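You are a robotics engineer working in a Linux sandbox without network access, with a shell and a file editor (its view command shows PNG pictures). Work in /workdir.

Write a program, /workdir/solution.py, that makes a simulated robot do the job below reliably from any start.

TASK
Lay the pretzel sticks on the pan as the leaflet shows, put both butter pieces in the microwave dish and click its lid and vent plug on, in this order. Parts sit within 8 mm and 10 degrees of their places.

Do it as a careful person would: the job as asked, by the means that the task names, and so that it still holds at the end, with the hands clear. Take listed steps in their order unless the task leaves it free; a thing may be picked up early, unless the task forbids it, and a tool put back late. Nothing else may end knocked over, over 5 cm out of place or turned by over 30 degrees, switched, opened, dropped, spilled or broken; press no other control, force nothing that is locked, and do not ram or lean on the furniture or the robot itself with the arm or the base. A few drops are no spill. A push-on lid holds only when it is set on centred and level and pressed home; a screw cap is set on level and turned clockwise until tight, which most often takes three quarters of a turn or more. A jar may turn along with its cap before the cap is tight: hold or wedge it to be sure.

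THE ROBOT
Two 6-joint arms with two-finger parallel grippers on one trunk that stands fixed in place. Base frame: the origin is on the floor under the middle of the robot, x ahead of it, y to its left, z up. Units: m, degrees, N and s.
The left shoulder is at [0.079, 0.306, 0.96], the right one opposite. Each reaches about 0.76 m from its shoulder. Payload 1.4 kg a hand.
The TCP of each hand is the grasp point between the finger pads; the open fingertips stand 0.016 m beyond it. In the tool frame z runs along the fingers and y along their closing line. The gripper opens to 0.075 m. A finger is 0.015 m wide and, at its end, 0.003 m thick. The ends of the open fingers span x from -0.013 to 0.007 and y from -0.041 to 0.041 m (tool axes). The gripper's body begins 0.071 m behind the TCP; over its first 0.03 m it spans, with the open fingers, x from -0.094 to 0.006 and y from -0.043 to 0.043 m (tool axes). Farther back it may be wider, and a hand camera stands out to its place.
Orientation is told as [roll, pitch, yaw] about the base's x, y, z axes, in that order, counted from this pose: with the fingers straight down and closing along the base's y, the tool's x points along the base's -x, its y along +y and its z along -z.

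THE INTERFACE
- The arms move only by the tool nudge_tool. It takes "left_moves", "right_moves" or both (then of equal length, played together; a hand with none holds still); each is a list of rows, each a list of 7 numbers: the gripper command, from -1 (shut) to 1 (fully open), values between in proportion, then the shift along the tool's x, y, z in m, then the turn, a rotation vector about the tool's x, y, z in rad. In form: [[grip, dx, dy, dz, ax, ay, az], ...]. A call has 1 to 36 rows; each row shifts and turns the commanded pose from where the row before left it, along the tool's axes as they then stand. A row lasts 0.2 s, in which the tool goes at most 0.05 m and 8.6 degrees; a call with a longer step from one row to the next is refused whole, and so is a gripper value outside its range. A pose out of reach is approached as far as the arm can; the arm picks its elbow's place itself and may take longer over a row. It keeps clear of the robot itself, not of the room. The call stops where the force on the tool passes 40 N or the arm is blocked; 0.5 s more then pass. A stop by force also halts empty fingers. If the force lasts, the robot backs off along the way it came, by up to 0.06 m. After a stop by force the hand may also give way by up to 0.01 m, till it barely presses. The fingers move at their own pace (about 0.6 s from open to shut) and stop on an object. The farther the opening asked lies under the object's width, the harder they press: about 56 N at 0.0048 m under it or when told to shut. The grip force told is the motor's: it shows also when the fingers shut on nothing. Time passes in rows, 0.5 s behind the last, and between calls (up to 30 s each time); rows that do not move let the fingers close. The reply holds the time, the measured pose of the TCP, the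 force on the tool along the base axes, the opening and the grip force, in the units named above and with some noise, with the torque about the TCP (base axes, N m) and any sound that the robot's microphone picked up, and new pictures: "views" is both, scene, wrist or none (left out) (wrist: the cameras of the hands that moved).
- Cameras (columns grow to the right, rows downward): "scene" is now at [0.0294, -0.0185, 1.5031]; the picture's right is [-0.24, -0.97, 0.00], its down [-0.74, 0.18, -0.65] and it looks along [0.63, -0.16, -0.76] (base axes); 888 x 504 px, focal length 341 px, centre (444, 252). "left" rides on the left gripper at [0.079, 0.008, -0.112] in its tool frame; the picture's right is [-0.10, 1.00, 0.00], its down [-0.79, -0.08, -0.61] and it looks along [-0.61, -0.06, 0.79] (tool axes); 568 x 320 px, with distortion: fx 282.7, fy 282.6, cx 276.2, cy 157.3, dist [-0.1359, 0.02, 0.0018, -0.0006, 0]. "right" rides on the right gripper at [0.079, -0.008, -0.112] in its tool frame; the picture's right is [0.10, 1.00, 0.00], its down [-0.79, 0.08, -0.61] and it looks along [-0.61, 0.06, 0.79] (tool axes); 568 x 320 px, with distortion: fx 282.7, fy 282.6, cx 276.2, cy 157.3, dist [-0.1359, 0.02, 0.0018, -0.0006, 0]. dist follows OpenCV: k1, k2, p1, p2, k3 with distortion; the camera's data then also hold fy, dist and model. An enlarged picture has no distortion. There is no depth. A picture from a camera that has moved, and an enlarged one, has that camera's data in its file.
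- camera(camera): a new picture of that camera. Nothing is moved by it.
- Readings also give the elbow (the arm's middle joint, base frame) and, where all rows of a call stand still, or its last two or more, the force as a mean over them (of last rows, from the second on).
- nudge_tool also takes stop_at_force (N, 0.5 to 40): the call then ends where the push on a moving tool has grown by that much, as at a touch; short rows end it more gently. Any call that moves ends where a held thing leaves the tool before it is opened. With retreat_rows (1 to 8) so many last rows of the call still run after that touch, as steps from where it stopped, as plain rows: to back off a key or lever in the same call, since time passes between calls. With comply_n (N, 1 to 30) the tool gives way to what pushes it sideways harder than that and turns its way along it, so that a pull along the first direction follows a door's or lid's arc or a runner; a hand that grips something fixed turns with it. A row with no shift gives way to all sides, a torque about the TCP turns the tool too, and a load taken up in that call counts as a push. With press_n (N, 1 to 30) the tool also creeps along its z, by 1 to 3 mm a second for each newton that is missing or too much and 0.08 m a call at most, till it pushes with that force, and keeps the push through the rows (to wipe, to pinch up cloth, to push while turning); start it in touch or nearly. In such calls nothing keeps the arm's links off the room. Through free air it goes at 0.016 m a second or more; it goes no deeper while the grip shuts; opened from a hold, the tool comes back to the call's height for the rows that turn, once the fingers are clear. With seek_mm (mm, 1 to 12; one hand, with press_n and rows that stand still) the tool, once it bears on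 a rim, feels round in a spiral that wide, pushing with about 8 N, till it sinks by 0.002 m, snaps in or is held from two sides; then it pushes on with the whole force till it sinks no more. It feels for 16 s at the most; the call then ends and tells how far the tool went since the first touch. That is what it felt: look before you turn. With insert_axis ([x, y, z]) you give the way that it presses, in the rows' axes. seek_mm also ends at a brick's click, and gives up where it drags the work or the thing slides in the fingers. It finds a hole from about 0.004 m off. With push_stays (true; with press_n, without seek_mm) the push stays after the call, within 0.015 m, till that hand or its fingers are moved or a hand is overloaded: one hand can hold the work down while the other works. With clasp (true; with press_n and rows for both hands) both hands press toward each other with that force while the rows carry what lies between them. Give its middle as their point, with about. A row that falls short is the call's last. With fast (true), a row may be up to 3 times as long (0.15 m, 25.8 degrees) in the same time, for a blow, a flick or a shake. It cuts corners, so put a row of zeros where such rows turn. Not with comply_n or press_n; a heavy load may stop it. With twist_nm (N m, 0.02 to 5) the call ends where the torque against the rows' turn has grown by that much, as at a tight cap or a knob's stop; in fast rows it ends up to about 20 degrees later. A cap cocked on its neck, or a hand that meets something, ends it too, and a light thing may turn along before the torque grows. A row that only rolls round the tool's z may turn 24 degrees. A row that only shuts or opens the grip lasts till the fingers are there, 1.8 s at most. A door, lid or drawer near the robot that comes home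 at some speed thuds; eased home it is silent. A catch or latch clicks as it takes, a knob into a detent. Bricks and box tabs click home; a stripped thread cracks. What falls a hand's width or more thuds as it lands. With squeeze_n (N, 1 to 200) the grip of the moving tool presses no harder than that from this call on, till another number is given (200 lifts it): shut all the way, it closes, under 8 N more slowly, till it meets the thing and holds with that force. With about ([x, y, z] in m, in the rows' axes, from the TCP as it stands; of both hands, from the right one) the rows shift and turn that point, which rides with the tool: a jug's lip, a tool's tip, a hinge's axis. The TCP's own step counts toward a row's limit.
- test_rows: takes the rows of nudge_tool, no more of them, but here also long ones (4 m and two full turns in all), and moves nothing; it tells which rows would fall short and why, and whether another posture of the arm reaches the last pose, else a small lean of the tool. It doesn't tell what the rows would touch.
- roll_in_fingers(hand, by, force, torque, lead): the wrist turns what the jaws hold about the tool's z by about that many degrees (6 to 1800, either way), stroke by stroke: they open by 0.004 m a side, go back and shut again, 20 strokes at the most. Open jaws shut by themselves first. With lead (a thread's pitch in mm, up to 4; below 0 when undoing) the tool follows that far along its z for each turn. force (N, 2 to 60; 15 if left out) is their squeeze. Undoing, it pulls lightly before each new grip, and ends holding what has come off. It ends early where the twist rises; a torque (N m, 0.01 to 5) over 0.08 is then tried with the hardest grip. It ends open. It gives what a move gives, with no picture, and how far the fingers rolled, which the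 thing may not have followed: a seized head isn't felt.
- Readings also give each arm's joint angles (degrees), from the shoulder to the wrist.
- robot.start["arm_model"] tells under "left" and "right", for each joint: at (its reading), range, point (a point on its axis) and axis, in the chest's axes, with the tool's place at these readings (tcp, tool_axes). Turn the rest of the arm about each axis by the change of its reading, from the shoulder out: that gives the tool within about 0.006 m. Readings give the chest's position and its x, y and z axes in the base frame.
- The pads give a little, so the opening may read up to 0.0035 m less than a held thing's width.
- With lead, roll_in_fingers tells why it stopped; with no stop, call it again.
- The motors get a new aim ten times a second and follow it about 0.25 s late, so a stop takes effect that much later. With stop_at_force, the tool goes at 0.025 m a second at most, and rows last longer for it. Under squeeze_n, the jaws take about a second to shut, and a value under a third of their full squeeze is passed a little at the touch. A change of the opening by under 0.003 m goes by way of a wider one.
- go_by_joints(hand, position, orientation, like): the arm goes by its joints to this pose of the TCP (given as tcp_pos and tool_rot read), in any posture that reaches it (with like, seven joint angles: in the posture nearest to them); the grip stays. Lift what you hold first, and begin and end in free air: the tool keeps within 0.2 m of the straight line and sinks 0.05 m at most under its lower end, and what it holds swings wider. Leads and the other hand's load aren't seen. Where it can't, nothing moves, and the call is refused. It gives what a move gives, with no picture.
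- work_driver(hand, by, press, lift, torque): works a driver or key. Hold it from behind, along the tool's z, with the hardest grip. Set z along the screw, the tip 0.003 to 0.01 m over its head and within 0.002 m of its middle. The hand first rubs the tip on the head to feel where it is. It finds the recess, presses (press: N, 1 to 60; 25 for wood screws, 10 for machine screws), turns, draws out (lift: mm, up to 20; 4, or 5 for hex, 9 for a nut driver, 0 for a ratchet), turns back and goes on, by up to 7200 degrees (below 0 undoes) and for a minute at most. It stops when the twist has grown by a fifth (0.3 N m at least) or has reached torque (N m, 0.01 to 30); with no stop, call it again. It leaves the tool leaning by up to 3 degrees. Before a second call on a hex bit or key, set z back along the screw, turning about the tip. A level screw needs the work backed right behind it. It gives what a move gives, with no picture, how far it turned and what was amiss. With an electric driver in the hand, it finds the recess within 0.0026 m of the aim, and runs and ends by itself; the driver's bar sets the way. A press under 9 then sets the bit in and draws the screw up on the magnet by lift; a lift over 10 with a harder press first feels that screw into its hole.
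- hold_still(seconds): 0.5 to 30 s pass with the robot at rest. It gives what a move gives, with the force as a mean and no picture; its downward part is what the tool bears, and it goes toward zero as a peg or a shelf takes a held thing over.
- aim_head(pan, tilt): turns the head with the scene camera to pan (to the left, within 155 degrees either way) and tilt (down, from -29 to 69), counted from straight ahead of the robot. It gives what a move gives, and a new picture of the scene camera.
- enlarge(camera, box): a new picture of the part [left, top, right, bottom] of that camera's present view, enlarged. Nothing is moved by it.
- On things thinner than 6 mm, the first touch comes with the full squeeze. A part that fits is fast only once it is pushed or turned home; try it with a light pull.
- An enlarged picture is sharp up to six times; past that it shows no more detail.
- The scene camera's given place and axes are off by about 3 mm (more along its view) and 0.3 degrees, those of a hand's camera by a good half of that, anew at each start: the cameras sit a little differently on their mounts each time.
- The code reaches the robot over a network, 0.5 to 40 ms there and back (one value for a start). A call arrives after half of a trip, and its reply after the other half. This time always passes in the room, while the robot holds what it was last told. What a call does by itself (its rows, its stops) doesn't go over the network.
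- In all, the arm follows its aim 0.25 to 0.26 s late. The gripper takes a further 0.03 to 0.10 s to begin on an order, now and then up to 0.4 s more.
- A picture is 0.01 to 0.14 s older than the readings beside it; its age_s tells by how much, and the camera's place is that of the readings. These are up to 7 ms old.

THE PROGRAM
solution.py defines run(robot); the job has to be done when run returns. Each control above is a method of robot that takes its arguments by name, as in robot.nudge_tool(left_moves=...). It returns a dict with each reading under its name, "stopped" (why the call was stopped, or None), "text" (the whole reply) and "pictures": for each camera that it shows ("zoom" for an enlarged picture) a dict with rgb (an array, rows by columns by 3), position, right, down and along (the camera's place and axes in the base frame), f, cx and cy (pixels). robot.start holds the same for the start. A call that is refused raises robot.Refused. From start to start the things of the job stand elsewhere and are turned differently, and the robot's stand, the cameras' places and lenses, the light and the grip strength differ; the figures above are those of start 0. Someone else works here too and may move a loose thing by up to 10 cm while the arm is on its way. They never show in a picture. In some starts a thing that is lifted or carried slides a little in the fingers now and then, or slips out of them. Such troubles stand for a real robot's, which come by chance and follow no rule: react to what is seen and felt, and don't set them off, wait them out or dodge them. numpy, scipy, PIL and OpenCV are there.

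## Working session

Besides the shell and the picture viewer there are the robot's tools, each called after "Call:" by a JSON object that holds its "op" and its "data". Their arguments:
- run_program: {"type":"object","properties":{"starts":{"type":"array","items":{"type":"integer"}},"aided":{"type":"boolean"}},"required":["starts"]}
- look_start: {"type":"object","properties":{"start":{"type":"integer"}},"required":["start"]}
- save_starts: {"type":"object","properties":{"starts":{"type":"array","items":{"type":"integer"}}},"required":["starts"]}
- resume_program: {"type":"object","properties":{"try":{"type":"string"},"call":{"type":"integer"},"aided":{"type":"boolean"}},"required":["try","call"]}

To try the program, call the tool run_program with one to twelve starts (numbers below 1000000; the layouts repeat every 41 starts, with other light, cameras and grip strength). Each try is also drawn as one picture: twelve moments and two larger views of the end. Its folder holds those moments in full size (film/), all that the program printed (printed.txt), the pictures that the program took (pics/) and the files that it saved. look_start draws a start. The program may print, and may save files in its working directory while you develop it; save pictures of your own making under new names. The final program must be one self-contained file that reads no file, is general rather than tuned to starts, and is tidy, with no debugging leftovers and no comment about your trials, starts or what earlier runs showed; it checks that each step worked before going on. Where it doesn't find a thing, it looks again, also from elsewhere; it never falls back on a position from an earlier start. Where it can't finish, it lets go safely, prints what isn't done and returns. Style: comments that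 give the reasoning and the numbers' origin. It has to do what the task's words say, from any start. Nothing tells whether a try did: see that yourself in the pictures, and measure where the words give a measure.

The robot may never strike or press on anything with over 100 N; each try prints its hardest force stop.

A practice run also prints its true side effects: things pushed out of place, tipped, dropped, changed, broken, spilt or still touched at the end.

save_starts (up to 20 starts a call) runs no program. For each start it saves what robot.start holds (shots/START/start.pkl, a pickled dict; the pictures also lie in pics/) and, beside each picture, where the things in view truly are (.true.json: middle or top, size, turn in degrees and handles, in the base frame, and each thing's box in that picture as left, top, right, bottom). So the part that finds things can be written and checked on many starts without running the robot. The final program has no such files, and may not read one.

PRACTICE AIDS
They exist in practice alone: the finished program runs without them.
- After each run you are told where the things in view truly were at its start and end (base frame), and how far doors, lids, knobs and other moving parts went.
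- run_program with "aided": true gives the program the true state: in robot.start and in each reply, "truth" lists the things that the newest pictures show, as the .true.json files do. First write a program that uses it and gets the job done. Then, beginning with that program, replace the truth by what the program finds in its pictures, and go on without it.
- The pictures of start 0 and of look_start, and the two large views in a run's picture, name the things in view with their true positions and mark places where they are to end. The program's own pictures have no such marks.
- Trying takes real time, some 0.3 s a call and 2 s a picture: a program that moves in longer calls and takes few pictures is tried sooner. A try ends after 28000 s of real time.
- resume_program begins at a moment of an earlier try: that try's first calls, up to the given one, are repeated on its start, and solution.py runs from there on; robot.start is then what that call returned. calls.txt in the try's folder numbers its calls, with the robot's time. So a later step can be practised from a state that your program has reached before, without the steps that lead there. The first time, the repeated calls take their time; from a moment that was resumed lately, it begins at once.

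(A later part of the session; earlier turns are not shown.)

```bash
cd /workdir && wc src/*.py && cat src/40_arm.py
```

```text
   136    578   4333 src/10_geometry.py
   395   2775  20019 src/20_shapes.py
   338   2244  18148 src/30_estimate.py
   271   1888  14750 src/40_arm.py
   263   1843  14922 src/50_survey.py
   331   2620  19907 src/60_plan.py
   377   2029  18525 src/70_job.py
  2111  13977 110604 total
# ---------------------------------------------------------------------------------------------
# The arms
# ---------------------------------------------------------------------------------------------

FINGERS_DOWN = np.diag([-1.0, 1.0, -1.0])
FULL_GAP = 0.075

# robot.start["arm_model"], turned to the posture SQUARE (upper arm upright, forearm level,
# fingers down) and told from the first joint's axis at shoulder height.
SQUARE = np.array([0, 0, 90, 90, 90, 0]) * DEG
PIVOTS = np.array([(0, 0, 0), (0.02, 0, 0), (0.02, 0, 0.264), (0.265, 0, 0.324), (0.265, 0, 0.25), (0.265, 0, 0.25)])
SQUARE_TOOL = frame((0.221, 0, 0.0837), FINGERS_DOWN)
WRIST = apply(inv(SQUARE_TOOL), PIVOTS[4])              # where the last two axes meet, tool frame
UPPER_ARM, FOREARM, WRIST_DROP = norm(np.diff(PIVOTS[1:5], axis=0), axis=1)
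ELBOW_STRAIGHT = math.atan2(0.06, 0.245)                # the forearm is cranked
JOINT_RANGE = np.array([(-148, 173), (-88, 118), (2, 175), (-88, 88), (2, 178), (-118, 118)]) * DEG

STIFFNESS = np.array([80, 80, 80, 10, 10, 10])          # N m per rad that a joint trails its command
FRICTION_LAG = np.array([0.18, 0.72, 0.3, 0.2, 0.22, 0.27]) * DEG   # how far it trails in free air

# The errors of an arm that are estimated, and their spread before anything is seen: 2 to 6
# degrees in all, mostly in the wrist.
OFFSET, PLAY, SAG, LOCAL, BASE, MOUNT = (slice(6 * k, 6 * k + 6) for k in range(6))
LOCAL_SPREAD = np.array([0.08, 0.1, 0.1, 0.15, 0.15, 0.15]) * DEG
ARM_SPREAD = np.r_[np.array([0.5, 1.0, 1.2, 2.5, 2.0, 2.0]) * DEG,      # the joints' zeros
                   np.array([0.05, 0.03, 0.03, 0.05, 0.06, 0.06]) * DEG,    # play, taken up by moving
                   np.array([0, 0.3, 0.3, 0.15, 0.1, 0]) * DEG,         # give under the hand's weight
                   LOCAL_SPREAD,                                        # the rest, valid near one posture
                   spread(8, 0.7),                                      # the arm's seat on the trunk
                   spread(1.8, 0.18)]                                   # the camera's seat on the hand
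USUAL_PLAY = np.array([-0.13, -0.02, 0, -0.03, -0.07, 0]) * DEG


def tool_pose(position, pitch=0.0, yaw=0.0, roll=0.0):
    """A pose of the tool; with pitch above zero the fingers point away from the camera's side."""
    return frame(position, turn((0, 0, yaw)) @ turn((0, -pitch, 0)) @ turn((roll, 0, 0)) @ FINGERS_DOWN)


def tool_angles(pose):
    """(pitch, yaw, roll) as tool_pose takes them."""
    m = pose[:3, :3] @ FINGERS_DOWN
    return np.array([math.asin(np.clip(m[2, 0], -1, 1)), math.atan2(m[1, 0], m[0, 0]), math.atan2(m[2, 1], m[2, 2])])


def between(start, goal, share):
    """A pose on the way.  Blending the angles keeps the yaw from swinging through the wrist's stop."""
    a, b = tool_angles(start), tool_angles(goal)
    return tool_pose(start[:3, 3] + share * (goal[:3, 3] - start[:3, 3]), *(a + share * (b - a)))


class Arm:
    """One arm with its camera.  `pose` is the tool's estimated true pose; all goals are true poses."""
    roughness = (0.15, 0.15, 0.05)

    def __init__(self, robot, world, name):
        self.robot, self.world, self.name = robot, world, name
        side = self.side = 1 if name == "left" else -1
        self.seat = frame((0.06, 0.3 * side, robot.start["chest position"][2]))
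        self.axes = np.array([(0, 0, -side), (0, 1, 0), (0, 1, 0), (0, 1, 0), (side, 0, 0), (0, 0, side)], float)
        self.errors, self.cast = np.zeros(len(ARM_SPREAD)), np.zeros(2)
        self.errors[PLAY] = USUAL_PLAY
        world.enter(self, ARM_SPREAD)
        self.play = np.zeros(6)                 # -1 to 1: which way each joint has last moved
        self.lag = np.array([-FRICTION_LAG, FRICTION_LAG])      # going down, going up; adapts
        self.joints, self.held, self.opening, self.snaps = None, None, FULL_GAP, 0
        self.read(robot.start)
        self.command = self.reading
        self.mount = inv(self.reading) @ given_pose(robot.start["pictures"][name])
        # Beside the table's front, where the arm hides nothing of it from the head.
        self.park = tool_pose((0.2, 0.5 * side, 0.98), 10 * DEG, 25 * DEG * side)

    # Kinematics

    def chain(self, joints, seat):
        """Points on the joints' axes, the axes, and the tool's pose."""
        pose, points, axes = seat, [], []
        for pivot, axis, angle in zip(PIVOTS, self.axes, joints - SQUARE):
            points.append(apply(pose, pivot))
            axes.append(pose[:3, :3] @ axis)
            rotation = turn(axis * angle)
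            pose = pose @ frame(pivot - rotation @ pivot, rotation)
        return np.array(points), np.array(axes), pose @ SQUARE_TOOL

    @staticmethod
    def jacobian(points, axes, tool):
        return np.vstack([np.cross(axes, tool[:3, 3] - points).T, axes.T])

    def posture(self, pose):
        """The true joint angles for a pose, elbow up, or None if it is out of reach."""
        local = self.unseat @ pose
        x, y, z = apply(local, WRIST)
        azimuth = math.atan2(y, x)
        m = turn((0, 0, -azimuth)) @ local[:3, :3] @ FINGERS_DOWN
        nod, swing, spin = math.atan2(m[0, 2], m[2, 2]), math.asin(-m[1, 2]), math.atan2(m[1, 0], m[1, 1])
        out = math.hypot(x, y) + WRIST_DROP * math.sin(nod) - PIVOTS[1, 0]
        high = z + WRIST_DROP * math.cos(nod)
        cosine = (out ** 2 + high ** 2 - UPPER_ARM ** 2 - FOREARM ** 2) / (2 * UPPER_ARM * FOREARM)
        if abs(cosine) > math.cos(5 * DEG):
            return None
        bend = math.acos(cosine)
        shoulder = math.atan2(out, high) - math.atan2(FOREARM * math.sin(bend), UPPER_ARM + FOREARM * cosine)
        elbow = bend + ELBOW_STRAIGHT
        return np.array([-self.side * azimuth, shoulder, elbow, nod - shoulder - elbow + math.pi,
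                         math.pi / 2 + self.side * swing, self.side * spin])

    def solve(self, pose, margin=1.5 * DEG):
        """The joint readings at which the tool truly has this pose, or None."""
        posture = self.posture(pose)
        if posture is None:
            return None
        joints = posture - self.bias
        inside = np.all((joints > JOINT_RANGE[:, 0] + margin) & (joints < JOINT_RANGE[:, 1] - margin))
        return joints if inside else None

    def spare_reach(self, pose):
        """How much farther the arm could stretch at this pose; 0 if a joint would be near its stop."""
        joints = self.solve(pose, 4 * DEG)
        if joints is None:
            return 0.0
        return (UPPER_ARM + FOREARM) * (1 - math.cos((joints[2] + self.bias[2] - ELBOW_STRAIGHT) / 2))

    # The estimate of the true pose

    def read(self, reply):
        """Take in a reply.  Joint angles come in steps of 0.1 degree; the finer TCP refines them."""
        roll, pitch, yaw = np.array(reply[self.name + "_tool_rot"]) * DEG
        self.reading = tool_pose(reply[self.name + "_tcp_pos"], -pitch, yaw, roll)
        self.gap = reply[self.name + "_finger_gap"]
        self.force = np.array(reply[self.name + "_contact_force"])
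        joints = np.delete(reply[self.name + "_joint angles"], 2) * DEG     # the third is a dummy
        points, axes, tool = self.chain(joints, self.seat)
        deviations = spread(0.15, 0.06)
        slope = self.jacobian(points, axes, tool) / deviations[:, None]
        joints += np.linalg.solve(slope.T @ slope + np.eye(6) / (0.04 * DEG) ** 2,
                                  slope.T @ (twist_to(self.reading, tool) / deviations))
        if self.joints is not None:
            keep = math.exp(-norm(joints - self.joints) / (25 * DEG))
            self.errors[LOCAL] *= keep
            self.world.fade(self.world.slots[self][LOCAL], keep, LOCAL_SPREAD)
        self.joints = joints
        self.correct(0)

    def correct(self, change):
        errors = self.errors = self.errors + change
        seat = twisted(self.seat, errors[BASE])
        points, axes, tool = self.chain(self.joints + errors[OFFSET], seat)
        # The hand's weight bends the long links in step with its lever, and tips the light wrist
        # joints to one end of their play.
        arms = np.cross(axes, apply(tool, (-0.035, 0, -0.135)) - points) @ -UP
        self.load = np.r_[arms[:3] / 0.5, np.tanh(arms[3:] / 0.004)]
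        self.bias = errors[OFFSET] + errors[PLAY] * self.play + errors[SAG] * self.load + errors[LOCAL]
        points, axes, self.pose = self.chain(self.joints + self.bias, seat)
        self.slope, self.unseat = self.jacobian(points, axes, self.pose), inv(seat)

    def effect_on_tool(self, point):
        """How the errors move a point that rides with the tool."""
        slope = lever(point - self.pose[:3, 3]) @ self.slope
        return np.hstack([slope, slope * self.play, slope * self.load, slope,
                          lever(point - self.seat[:3, 3]), np.zeros((6, 6))])

    def effect_on_view(self, view, point):
        effect = self.effect_on_tool(point)
        effect[:, MOUNT] = lever(point - view.eye) @ axes_of(self.pose)
        return effect

    # The camera

    def eye(self, given):
        return self.pose @ twisted(self.mount, self.errors[MOUNT])

    def blinds(self):
        """Corners of the convex pieces of the gripper that stand in the camera's view."""
        pieces = [[(x, y, -0.056) for x in (-0.09, -0.03, 0.012) for y in (-0.06, 0, 0.06)]]
        for s, k in itertools.product((-1, 1), range(len(FINGER) - 1)):
            pieces.append([(x, s * (self.gap / 2 + y), z) for z, slant, thickness in FINGER[k:k + 2]
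                           for x in (slant, FINGER_BACK) for y in (0, thickness)])
        pieces.append([(0.012, y, z) for y in (-0.07, 0, 0.07) for z in (-0.06, -0.1)])
        return [apply(self.pose, piece) for piece in pieces]

    def look(self):
        return View(self.robot.camera(camera=self.name)["pictures"][self.name], self)

    # Moving

    def send(self, commands, **options):
        """Play commanded poses (as the motors read them), one a row."""
        grip, rows, last = 2 * self.opening / FULL_GAP - 1, [], self.command
        for command in commands:
            twist = twist_to(inv(last) @ command, np.eye(4))
            parts = max(1, math.ceil(max(norm(twist[:3]) / 0.049, norm(twist[3:]) / (8.5 * DEG))))
            for part in range(parts):
                shift = turn(-twist[3:] * part / parts) @ twist[:3] / parts
                rows.append([float(value) for value in (grip, *shift, *twist[3:] / parts)])
            last = command
        for first in range(0, len(rows), 36):
            reply = self.robot.nudge_tool(**{self.name + "_moves": rows[first:first + 36]}, **options)
            self.read(reply)
            self.snaps += reply["text"].count("snap") - reply["text"].count("pop")
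            if reply["stopped"] or "out of reach" in reply["text"]:
                self.command = self.reading         # the robot has reset its command, too
                raise Setback(f"the {self.name} arm {reply['stopped'] or 'fell short'}")
        self.command = last
        if self.held and not self.holds(self.held):
            raise Setback(f"the {self.held.name} has left the fingers")

    def follow(self, poses, push=0.0, still=0.06 * DEG, **options):
        """Go through true poses, a row each, bearing down with a force that grows to `push`.

        Friction makes each joint trail its command by a nearly constant angle, so the command
        leads by that much in the way that the joint is going.  The lead is learnt as we go.
        """
        commands, last, before = [], self.joints, self.joints
        lift = self.slope[2] / STIFFNESS            # the lead that makes the tool pull up with 1 N
        weight = self.held.weight if self.held else 0
        way, run = np.zeros(6), np.zeros(6)
        for number, pose in enumerate(poses, 1):
            joints = self.solve(pose)
            if joints is None and number == len(poses):
                raise Setback(f"the {self.name} arm can't reach that far")
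            if joints is None:
                continue
            step = joints - last
            run = np.where(step * run < -1e-9, step, run + step)    # travel since the last reversal
            way = np.where(np.abs(run) > still, np.sign(run), 0)
            lead = np.where(way > 0, self.lag[1], np.where(way < 0, self.lag[0], self.lag.mean(0)))
            aim = joints + lead + lift * (weight - push * number / len(poses))
            commands.append(self.chain(aim, self.seat)[2])
            last = joints
        self.send(commands + commands[-1:], **options)
        short = last - self.joints
        if not push:
            for row, sign in enumerate((-1, 1)):
                learnt = self.lag[row] + 0.5 * short * (way == sign)
                self.lag[row] = np.clip(learnt, sign * FRICTION_LAG - 0.7 * DEG, sign * FRICTION_LAG + 0.7 * DEG)
        moved = np.where(np.abs(run) > 0.6 * DEG, run, self.joints - before)
        self.play = np.clip(self.play + moved / (0.15 * DEG), -1, 1)
        self.correct(0)

    @staticmethod
    def route(corners, step):
        """Straight legs through these poses, at most `step` a row (turns count at 0.3 m of lever), easing in and out."""
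        lengths = [max(norm(b[:3, 3] - a[:3, 3]), 0.3 * norm(tool_angles(b) - tool_angles(a)), 1e-9)
                   for a, b in zip(corners, corners[1:])]
        shares = np.linspace(0, 1, 1 + math.ceil(1.35 * sum(lengths) / step))[1:]
        eased = (0.3 * shares + 0.7 * shares ** 2 * (3 - 2 * shares)) * sum(lengths)
        legs = np.minimum(np.interp(eased, np.cumsum([0] + lengths), range(len(corners))), len(lengths) - 1e-9)
        return [between(corners[int(leg)], corners[int(leg) + 1], leg % 1) for leg in legs]

    def move(self, goal, step=0.012, **options):
        self.follow(self.route([self.pose, goal], step), **options)

    def miss(self, goal):
        """How far the tool is off: sideways, or half as much as in height, or 1 mm a degree."""
        off = twist_to(goal, self.pose)
        return max(norm(off[:2]), abs(off[2]) / 1.5, norm(off[3:]) / DEG * MM)

    def settle(self, goal, tolerance, tries=6):
        """The joints stick and slip in steps worth about 1 mm, so aim again until it is near enough."""
        for _ in range(tries):
            if self.miss(goal) < tolerance:
                break
            self.move(goal, 0.006)
        return self.miss(goal) < tolerance

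    def grip(self, opening, **options):
        self.opening = opening
        self.send([self.command] * 2, **options)

    def holds(self, part):
        """Told to shut, the fingers stay apart by the part's width, of which dough gives up a quarter."""
        return 0.6 * part.width < self.gap < 1.15 * part.width
```

```bash
cd /workdir && cat src/70_job.py
```

```text
# ---------------------------------------------------------------------------------------------
# The job
# ---------------------------------------------------------------------------------------------

IN_PLACE = (0.0065, 7 * DEG)        # the task's 8 mm and 10 degrees, less the error of measuring
PATIENCE = 12                       # rounds without a step gained, after which the job is given up

# Where a part is aimed in turn until it goes home, in units of its play; x is away from the dish's middle.
NUDGES = ((0, 0), (1, 0), (0, 1), (0, -1), (-1, 0))

# One of `parts` has to go to `spot`, a pose on `anchor`.
Step = collections.namedtuple("Step", "kind parts anchor spot")


def sits(part, anchor, spot):
    return not part.holder and np.all(np.less(part.off(anchor.place @ spot), IN_PLACE))


def clicks_on(part, anchor):
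    return anchor is not None and isinstance(part, (Lid, Plug))


class Job:
    def __init__(self, robot):
        self.robot, self.world = robot, World()
        self.head = Head(robot, self.world)
        self.arms = [Arm(robot, self.world, name) for name in ("left", "right")]
        self.uncalibrated = list(self.arms)
        self.rounds = collections.Counter()     # how many were spent on each step
        self.attempt = None                     # the tool's pose for the grip, shove or landing under way

    # Looking and travelling

    def travel(self, arm, goal):
        arm.follow(arm.route(Planner(self.world, arm.held).way(arm, goal), 0.03 if arm.held else 0.045))

    def park(self, arm):
        if norm(twist_to(arm.park, arm.pose)[:3]) > 0.04:
            self.travel(arm, arm.park)

    def look(self, arm, *needed, doubtful=None):
        """Learn from all that the hand's camera shows; the needed things must be among it."""
        world, view, doubtful = self.world, arm.look(), doubtful or arm.held
        # Of the plug it isn't known which way up it is until it has been looked at from near.
        near = [thing for thing in world.things if norm(thing.centre - view.eye) < 0.5 and thing is not doubtful
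                and (thing in needed or not isinstance(thing, Plug))]
        shown = [thing for thing in sorted(near, key=lambda thing: thing.roughness[1]) if world.observe(view, thing)]
        if doubtful:
            world.reconsider(view, doubtful, self.head)
            shown += [doubtful] * world.observe(view, doubtful)
        for thing in needed:
            if thing not in shown:
                world.lose(thing)
                raise Setback(f"the {thing.name} is not where it was expected")
        return view

    def search(self, kind):
        """Look for a thing that the head doesn't find with the hands' cameras, all along the table."""
        for arm, stations in zip(self.arms, ((0.15, 0.4), (0.9, 0.65))):
            for station in stations * (not arm.held):
                pose = tool_pose((*(self.world.corner + (0.05, -station)), TABLE + 0.16), -10 * DEG)
                while arm.spare_reach(pose) < 0.005 and norm(pose[:2, 3] - arm.seat[:2, 3]) > 0.3:
                    pose[:2, 3] -= 0.02 * unit(pose[:2, 3] - arm.seat[:2, 3])
                self.travel(arm, pose)
                if spot_missing(self.world, self.look(arm), kind):
                    return
        self.world.lost = [thing for thing in self.world.lost if not isinstance(thing, kind)]   # doubted finds count again
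        raise Setback(f"no {kind.name} is to be seen")

    def calibrate(self, arm):
        """Learn the arm's errors by looking at the pan from postures that differ in every joint."""
        world, pan = self.world, self.world.one(Pan)
        planner, towards = Planner(world), pan.centre - arm.seat[:3, 3]
        azimuth = math.atan2(towards[1], towards[0])
        fingers = Fingers(np.eye(4))
        fingers.holder = arm
        world.enter(fingers, spread(0.2, 0.1))
        for number, (pitch, yaw, roll, height) in enumerate(((12, 0, 0, 0.13), (15, 40, 12, 0.11), (28, 5, -15, 0.08),
                                                             (12, -40, -8, 0.15), (-10, -10, 12, 0.11))):
            pose = tool_pose((0, 0, TABLE + height), pitch * DEG, azimuth / 2 + yaw * DEG, roll * DEG)
            pose[:2, 3] = (pan.centre + 0.07 * pose[:3, 0])[:2]
            for _ in range(15):     # draw back towards the shoulder until it is easy to reach
                if arm.spare_reach(pose) > 0.01 and planner.clearance(arm, pose) > 0.025:
                    break
                pose[:2, 3] -= 0.02 * unit(towards[:2])
            else:
                continue
            self.travel(arm, pose)
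            if number == 0:
                view = arm.look()
                pixels = view.project(apply(pan.pose, sole(0.14, 0.08, 0.01)))[None]
                chroma = tones(view.sample(view.rgb, pixels)[view.sample(view.free, pixels) > 0.5])[:, 1:]
                arm.cast = np.quantile(chroma, 0.35, axis=0)
            world.observe(self.look(arm), fingers)
        world.forget(fingers)
        self.uncalibrated.remove(arm)
        self.park(arm)

    # Taking and leaving

    def close_in(self, arm, part, goal):
        """From the viewpoint down to the goal, which is a function of the estimates."""
        arm.move(backed(goal(), HOVER), 0.02)
        self.look(arm, part)
        arm.settle(backed(goal(), HOVER - 0.003), 0.0015, 3)
        arm.move(goal(), 0.008)
        arm.settle(goal(), 0.0015, 2)
        if arm.miss(goal()) > 0.004:
            raise Setback(f"the fingers didn't get down beside the {part.name}")

    def take(self, plan):
        """Pick the part up, unless from near it turns out to be in its place already."""
        world, arm, part = self.world, plan.arm, plan.part
        planned = Planner(world, part).berth(arm, part.place, plan.grasp, True)
        self.attempt, arm.opening = planned.at(part.place), FULL_GAP
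        self.travel(arm, Planner(world).viewpoint(arm, self.attempt))
        self.look(arm, part, doubtful=part)
        if plan.anchor and not clicks_on(part, plan.anchor) and sits(part, plan.anchor, plan.spot):
            return
        berth = Planner(world, part, steady=True).berth(arm, part.place, plan.grasp, True)
        if not berth or berth.cost > planned.cost + 5:
            self.attempt = None
            raise Setback(f"from near, the grip planned for the {part.name} looks poor")
        arm.opening = berth.opening
        self.close_in(arm, part, lambda: berth.at(part.place))
        # Only when shut all the way do the fingers keep to their limit; short of that they hunt and bite.
        arm.grip(0, squeeze_n=part.squeeze)
        if not arm.holds(part):
            arm.grip(berth.opening)
            arm.move(backed(arm.pose, HOVER))
            world.lose(part)
            raise Setback(f"the fingers missed the {part.name}")
        # The pads square and centre the part; along them it stays where it was.
        ideal = inv(plan.grasp)
        off = twist_to(inv(arm.pose) @ part.place @ berth.turn, ideal)
        part.pose, part.holder, arm.held = twisted(ideal, off * (1, 0, 1, 0, 1, 0)), arm, part
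        world.enter(part, spread((1, 0.5, 0.7), 1))
        arm.move(backed(arm.pose, HOVER))
        self.look(arm)              # if it has swung in the fingers, the way must allow for that

    def shove(self, plan):
        arm, part = plan.arm, plan.part
        self.attempt, arm.opening = part.place @ plan.grasp, FULL_GAP
        over = frame((part.centre - self.attempt[:3, 3]) * (0.7, 0.7, 0)) @ self.attempt
        before = part.place
        self.travel(arm, Planner(self.world).viewpoint(arm, over if arm.spare_reach(over) > 0.003 else self.attempt))
        self.look(arm, part, doubtful=part)
        if part.off(before)[0] > 0.006:
            self.attempt = None
            raise Setback(f"from near, the {part.name} lies otherwise than planned for")
        arm.opening = plan.opening
        self.close_in(arm, part, lambda: part.place @ plan.grasp)
        # In short legs, so as to stop before the push grows if the part jams.
        start, legs = part.place @ plan.grasp, math.ceil(norm(plan.shift) / 0.012)
        for leg in range(1, legs + 1):
            goal = frame(plan.shift * leg / legs) @ start
            arm.move(goal, 0.006)
            if arm.miss(goal) > 0.007:
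                break
        part.pose = frame((arm.pose - start)[:3, 3] * (1, 1, 0) - 0.005 * unit(plan.shift)) @ part.pose
        self.world.enter(part, spread((5, 5, 1), (2, 2, 6)))
        self.world.mishaps.append(start)        # if it has to be shoved again, then in another way
        back = frame(-0.005 * unit(plan.shift)) @ arm.pose
        arm.follow(arm.route([arm.pose, back, backed(back, 0.045)], 0.012))
        self.look(arm, part)

    def let_go(self, arm):
        part = arm.held
        part.pose, part.holder, arm.held = part.place, None, None
        self.world.enter(part, spread(3, 3))
        arm.grip(part.width + 0.005)

    def set_down(self, arm, poses):
        """Lower the held part through these poses.  Tells whether it got to the end."""
        aim = raised(poses[-1], -arm.held.sink)
        arm.follow(arm.route([arm.pose, *poses, aim], 0.005))
        arm.settle(aim, 0.0012, 2)
        # With one end on the dish's divider, the butter's middle stays 4 to 5 mm high.
        caught = arm.pose[2, 3] > poses[-1][2, 3] + 0.0027 and arm.force[2] > 3
        return arm.miss(poses[-1]) < 0.005 and not caught

    def press_home(self, arm, goal):
        """Set the held part on and bear down, harder and harder.  Tells whether it snapped in."""
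        arm.snaps = 0
        arm.move(goal, 0.005)
        for push in (5, 12, 20, 27, 33, 39, 45):
            # If it stays 3 mm high, it sits on an edge, and more force would only shoot the dish away.
            if arm.snaps or arm.force[2] > 32 or (push > 12 and arm.pose[2, 3] > goal[2, 3] + 0.003):
                break
            arm.follow([goal], push=push)
        arm.follow([goal])
        return arm.snaps > 0

    def leave(self, plan):
        """Carry the held part to its spot, set it down or click it on, and check that it is there."""
        world, arm, part = self.world, plan.arm, plan.part
        clicks, anchors = clicks_on(part, plan.anchor), [plan.anchor] * bool(plan.anchor)

        def place():
            return plan.anchor.place @ plan.spot if plan.anchor else plan.spot

        def descent(nudge=(0, 0), steady=True):
            """The tool's poses from the part's first touch on, and the part's pose in the hand at the end.

            A part that has swung is set on its lower end and laid down round that.
            """
            aim = place() @ flat(*np.multiply(nudge, math.copysign(part.play, plan.spot[0, 3])), 0)
            berth = Planner(world, part, steady).landing(aim)
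            if not berth:
                raise Setback(f"there is no room for the fingers at the {part.name}'s place")
            goal, level = berth.at(aim), inv(berth.grasp)
            angle = twist_to(level, part.pose)[4]
            end = min(((s * part.face[0], 0, -part.foot) for s in (-1, 1)), key=lambda end: apply(goal @ part.pose, end)[2])
            return [goal @ frame(apply(level, end) - apply(part.swung(share * angle), end))
                    for share in np.linspace(1, 0, 1 + round(abs(angle) / (4 * DEG)))[::-1]], level

        def over(height):
            return raised(poses[-1], poses[0][2, 3] - poses[-1][2, 3] + height)

        poses, _ = descent(steady=False)
        self.attempt = poses[-1]
        self.travel(arm, Planner(world, part).viewpoint(arm, over(0), part.hang - over(0)[2, 3] + poses[-1][2, 3]))
        self.look(arm, *anchors)
        poses, _ = descent((-isinstance(part, Butter), 0))      # the butter passes the rim with room to spare
        above = over(min(0.06, arm.pose[2, 3] - poses[0][2, 3]))
        if arm.spare_reach(above):
            arm.settle(above, 0.004, 2)
        arm.move(over(0.016))
        for nudge in NUDGES:
            self.look(arm, *anchors)
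            poses, level = descent(nudge)
            arm.settle(over(0.013), 0.001, 4)
            if self.press_home(arm, poses[-1]) if clicks else self.set_down(arm, poses):
                break
            arm.move(over(0.018))
        else:
            raise Setback(f"the {part.name} doesn't go home")
        part.pose = level
        self.let_go(arm)
        part.pose[2, 3] = place()[2, 3]
        arm.move(backed(arm.pose, 0.04))
        self.look(arm, *[part] * (not clicks))
        if clicks and arm.snaps > 0 and sits(part, plan.anchor, plan.spot):
            world.fasten(part)

    def check_grips(self):
        """Find out what the fingers hold: a part may have slipped out, or stuck where it should have been left."""
        reply = self.robot.hold_still(seconds=1)
        for arm in self.arms:
            arm.read(reply)
            if arm.held and not arm.holds(arm.held):
                self.world.lose(arm.held)
                arm.held = None
            if not arm.held and arm.opening == 0:
                arm.grip(arm.gap + 0.01)

    def clear_view(self):
        """Get the arms out of the head's view.  A held part stays low over a free spot, in case it slips."""
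        for arm in self.arms:
            if not arm.held:
                self.park(arm)
                continue
            planner = Planner(self.world, arm.held)
            plan = planner.aside(self.arms, arm.held.centre)
            if plan:
                self.travel(arm, planner.viewpoint(arm, planner.landing(plan.spot).at(plan.spot), arm.held.hang))

    # The steps

    def next_step(self):
        """The first step that is not done, or None."""
        world = self.world
        for kind, base in ((SaltedStick, Pan), (RyeStick, Pan), (WholeButter, Dish), (HalfButter, Dish),
                           (Lid, Dish), (Plug, ClosedDish)):
            if kind not in world.kinds:
                continue
            if not world.all(base):
                return Step(base, [], None, None)
            anchor, parts = world.one(base), world.all(kind)
            # From the right, so that sticks from the board aren't carried over those already laid.
            spots = sorted(kind.spots, key=lambda spot: (anchor.pose @ spot)[1, 3])
            placed = [part for part in parts if not clicks_on(part, anchor) and any(sits(part, anchor, spot) for spot in spots)]
            for spot in spots:
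                if not any(sits(part, anchor, spot) for part in placed):
                    return Step(kind, [part for part in parts if part not in placed], anchor, spot)
        return None

    def plan(self, step):
        """The next transfer or shove towards that step, or None."""
        world, place = self.world, step.anchor.place @ step.spot
        room = moved_balls(place, part_balls(step.kind))
        blockers = [part for part in world.all(Part) if not part.holder
                    and min((box.distance(room[:, :3]) - room[:, 3]).min() for box in part.boxes()) < -0.003]
        for arm in self.arms:
            if arm.held:
                planner = Planner(world, arm.held)
                berth = arm.held in step.parts and not blockers and planner.landing(place)
                if berth and berth.cost < RISKY:
                    return Plan(0, arm.held, arm, berth.grasp, step.anchor, step.spot)
                return planner.aside(self.arms, place[:3, 3])
        if len(blockers) > 1 or (blockers and blockers[0] not in step.parts):
            planner = Planner(world, max(blockers, key=lambda part: part.centre[2]))
            return planner.aside(self.arms, place[:3, 3]) or planner.shove(self.arms)
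        planners = [Planner(world, part) for part in blockers or step.parts]
        plan = cheapest(planner.direct(self.arms, planner.part.place, step.anchor, step.spot) for planner in planners)
        for planner in planners:
            if not plan or plan.cost > RISKY:
                plan = cheapest([plan, planner.relay(self.arms, step.anchor, step.spot)])
        if plan and plan.cost < RISKY:
            return plan
        return cheapest(planner.shove(self.arms) for planner in planners if not plan or planner.part is plan.part) or plan

    def advance(self):
        """Do one thing towards the first step that is not done.  Tells whether to go on."""
        if self.uncalibrated:
            survey(self.world, self.head)
        while self.uncalibrated and self.world.all(Pan):
            self.calibrate(self.uncalibrated[0])
        self.check_grips()
        self.clear_view()
        survey(self.world, self.head)
        step = self.next_step()
        if not step:
            return False
        self.rounds[step.kind, str(step.spot)] += 1
        if self.rounds[step.kind, str(step.spot)] > PATIENCE:
            return False
        if not step.parts:
            self.search(step.kind)
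            return True
        plan = self.plan(step)
        if not plan:
            raise Setback(f"no way is found to put a {step.kind.name} in its place")
        if isinstance(plan, Shove):
            self.shove(plan)
        elif not plan.part.holder:
            self.take(plan)
        if plan.part.holder:
            self.leave(plan)
        return True

    def wind_up(self):
        """Put down what the hands still hold, and take them away."""
        self.check_grips()
        for arm in self.arms:
            plan = arm.held and Planner(self.world, arm.held).aside(self.arms, arm.held.centre)
            if plan:
                self.leave(plan)
            elif arm.held:
                self.let_go(arm)
            self.park(arm)

    def do(self):
        for arm in self.arms:
            arm.move(arm.park, 0.045)
        self.head.aim(0, 58)
        for _ in range(5 * PATIENCE):
            try:
                self.attempt = None
                if not self.advance():
                    break
            except (Setback, self.robot.Refused) as setback:
                print("Setback:", setback)
                if self.attempt is not None:
                    self.world.mishaps.append(self.attempt)
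        for _ in range(3):
            try:
                self.wind_up()
                break
            except (Setback, self.robot.Refused) as setback:
                print("Setback:", setback)
        step = self.next_step()
        print(f"Not done: the {step.kind.name}, and all that comes after it." if step else "All done.")


def run(robot):
    Job(robot).do()
```

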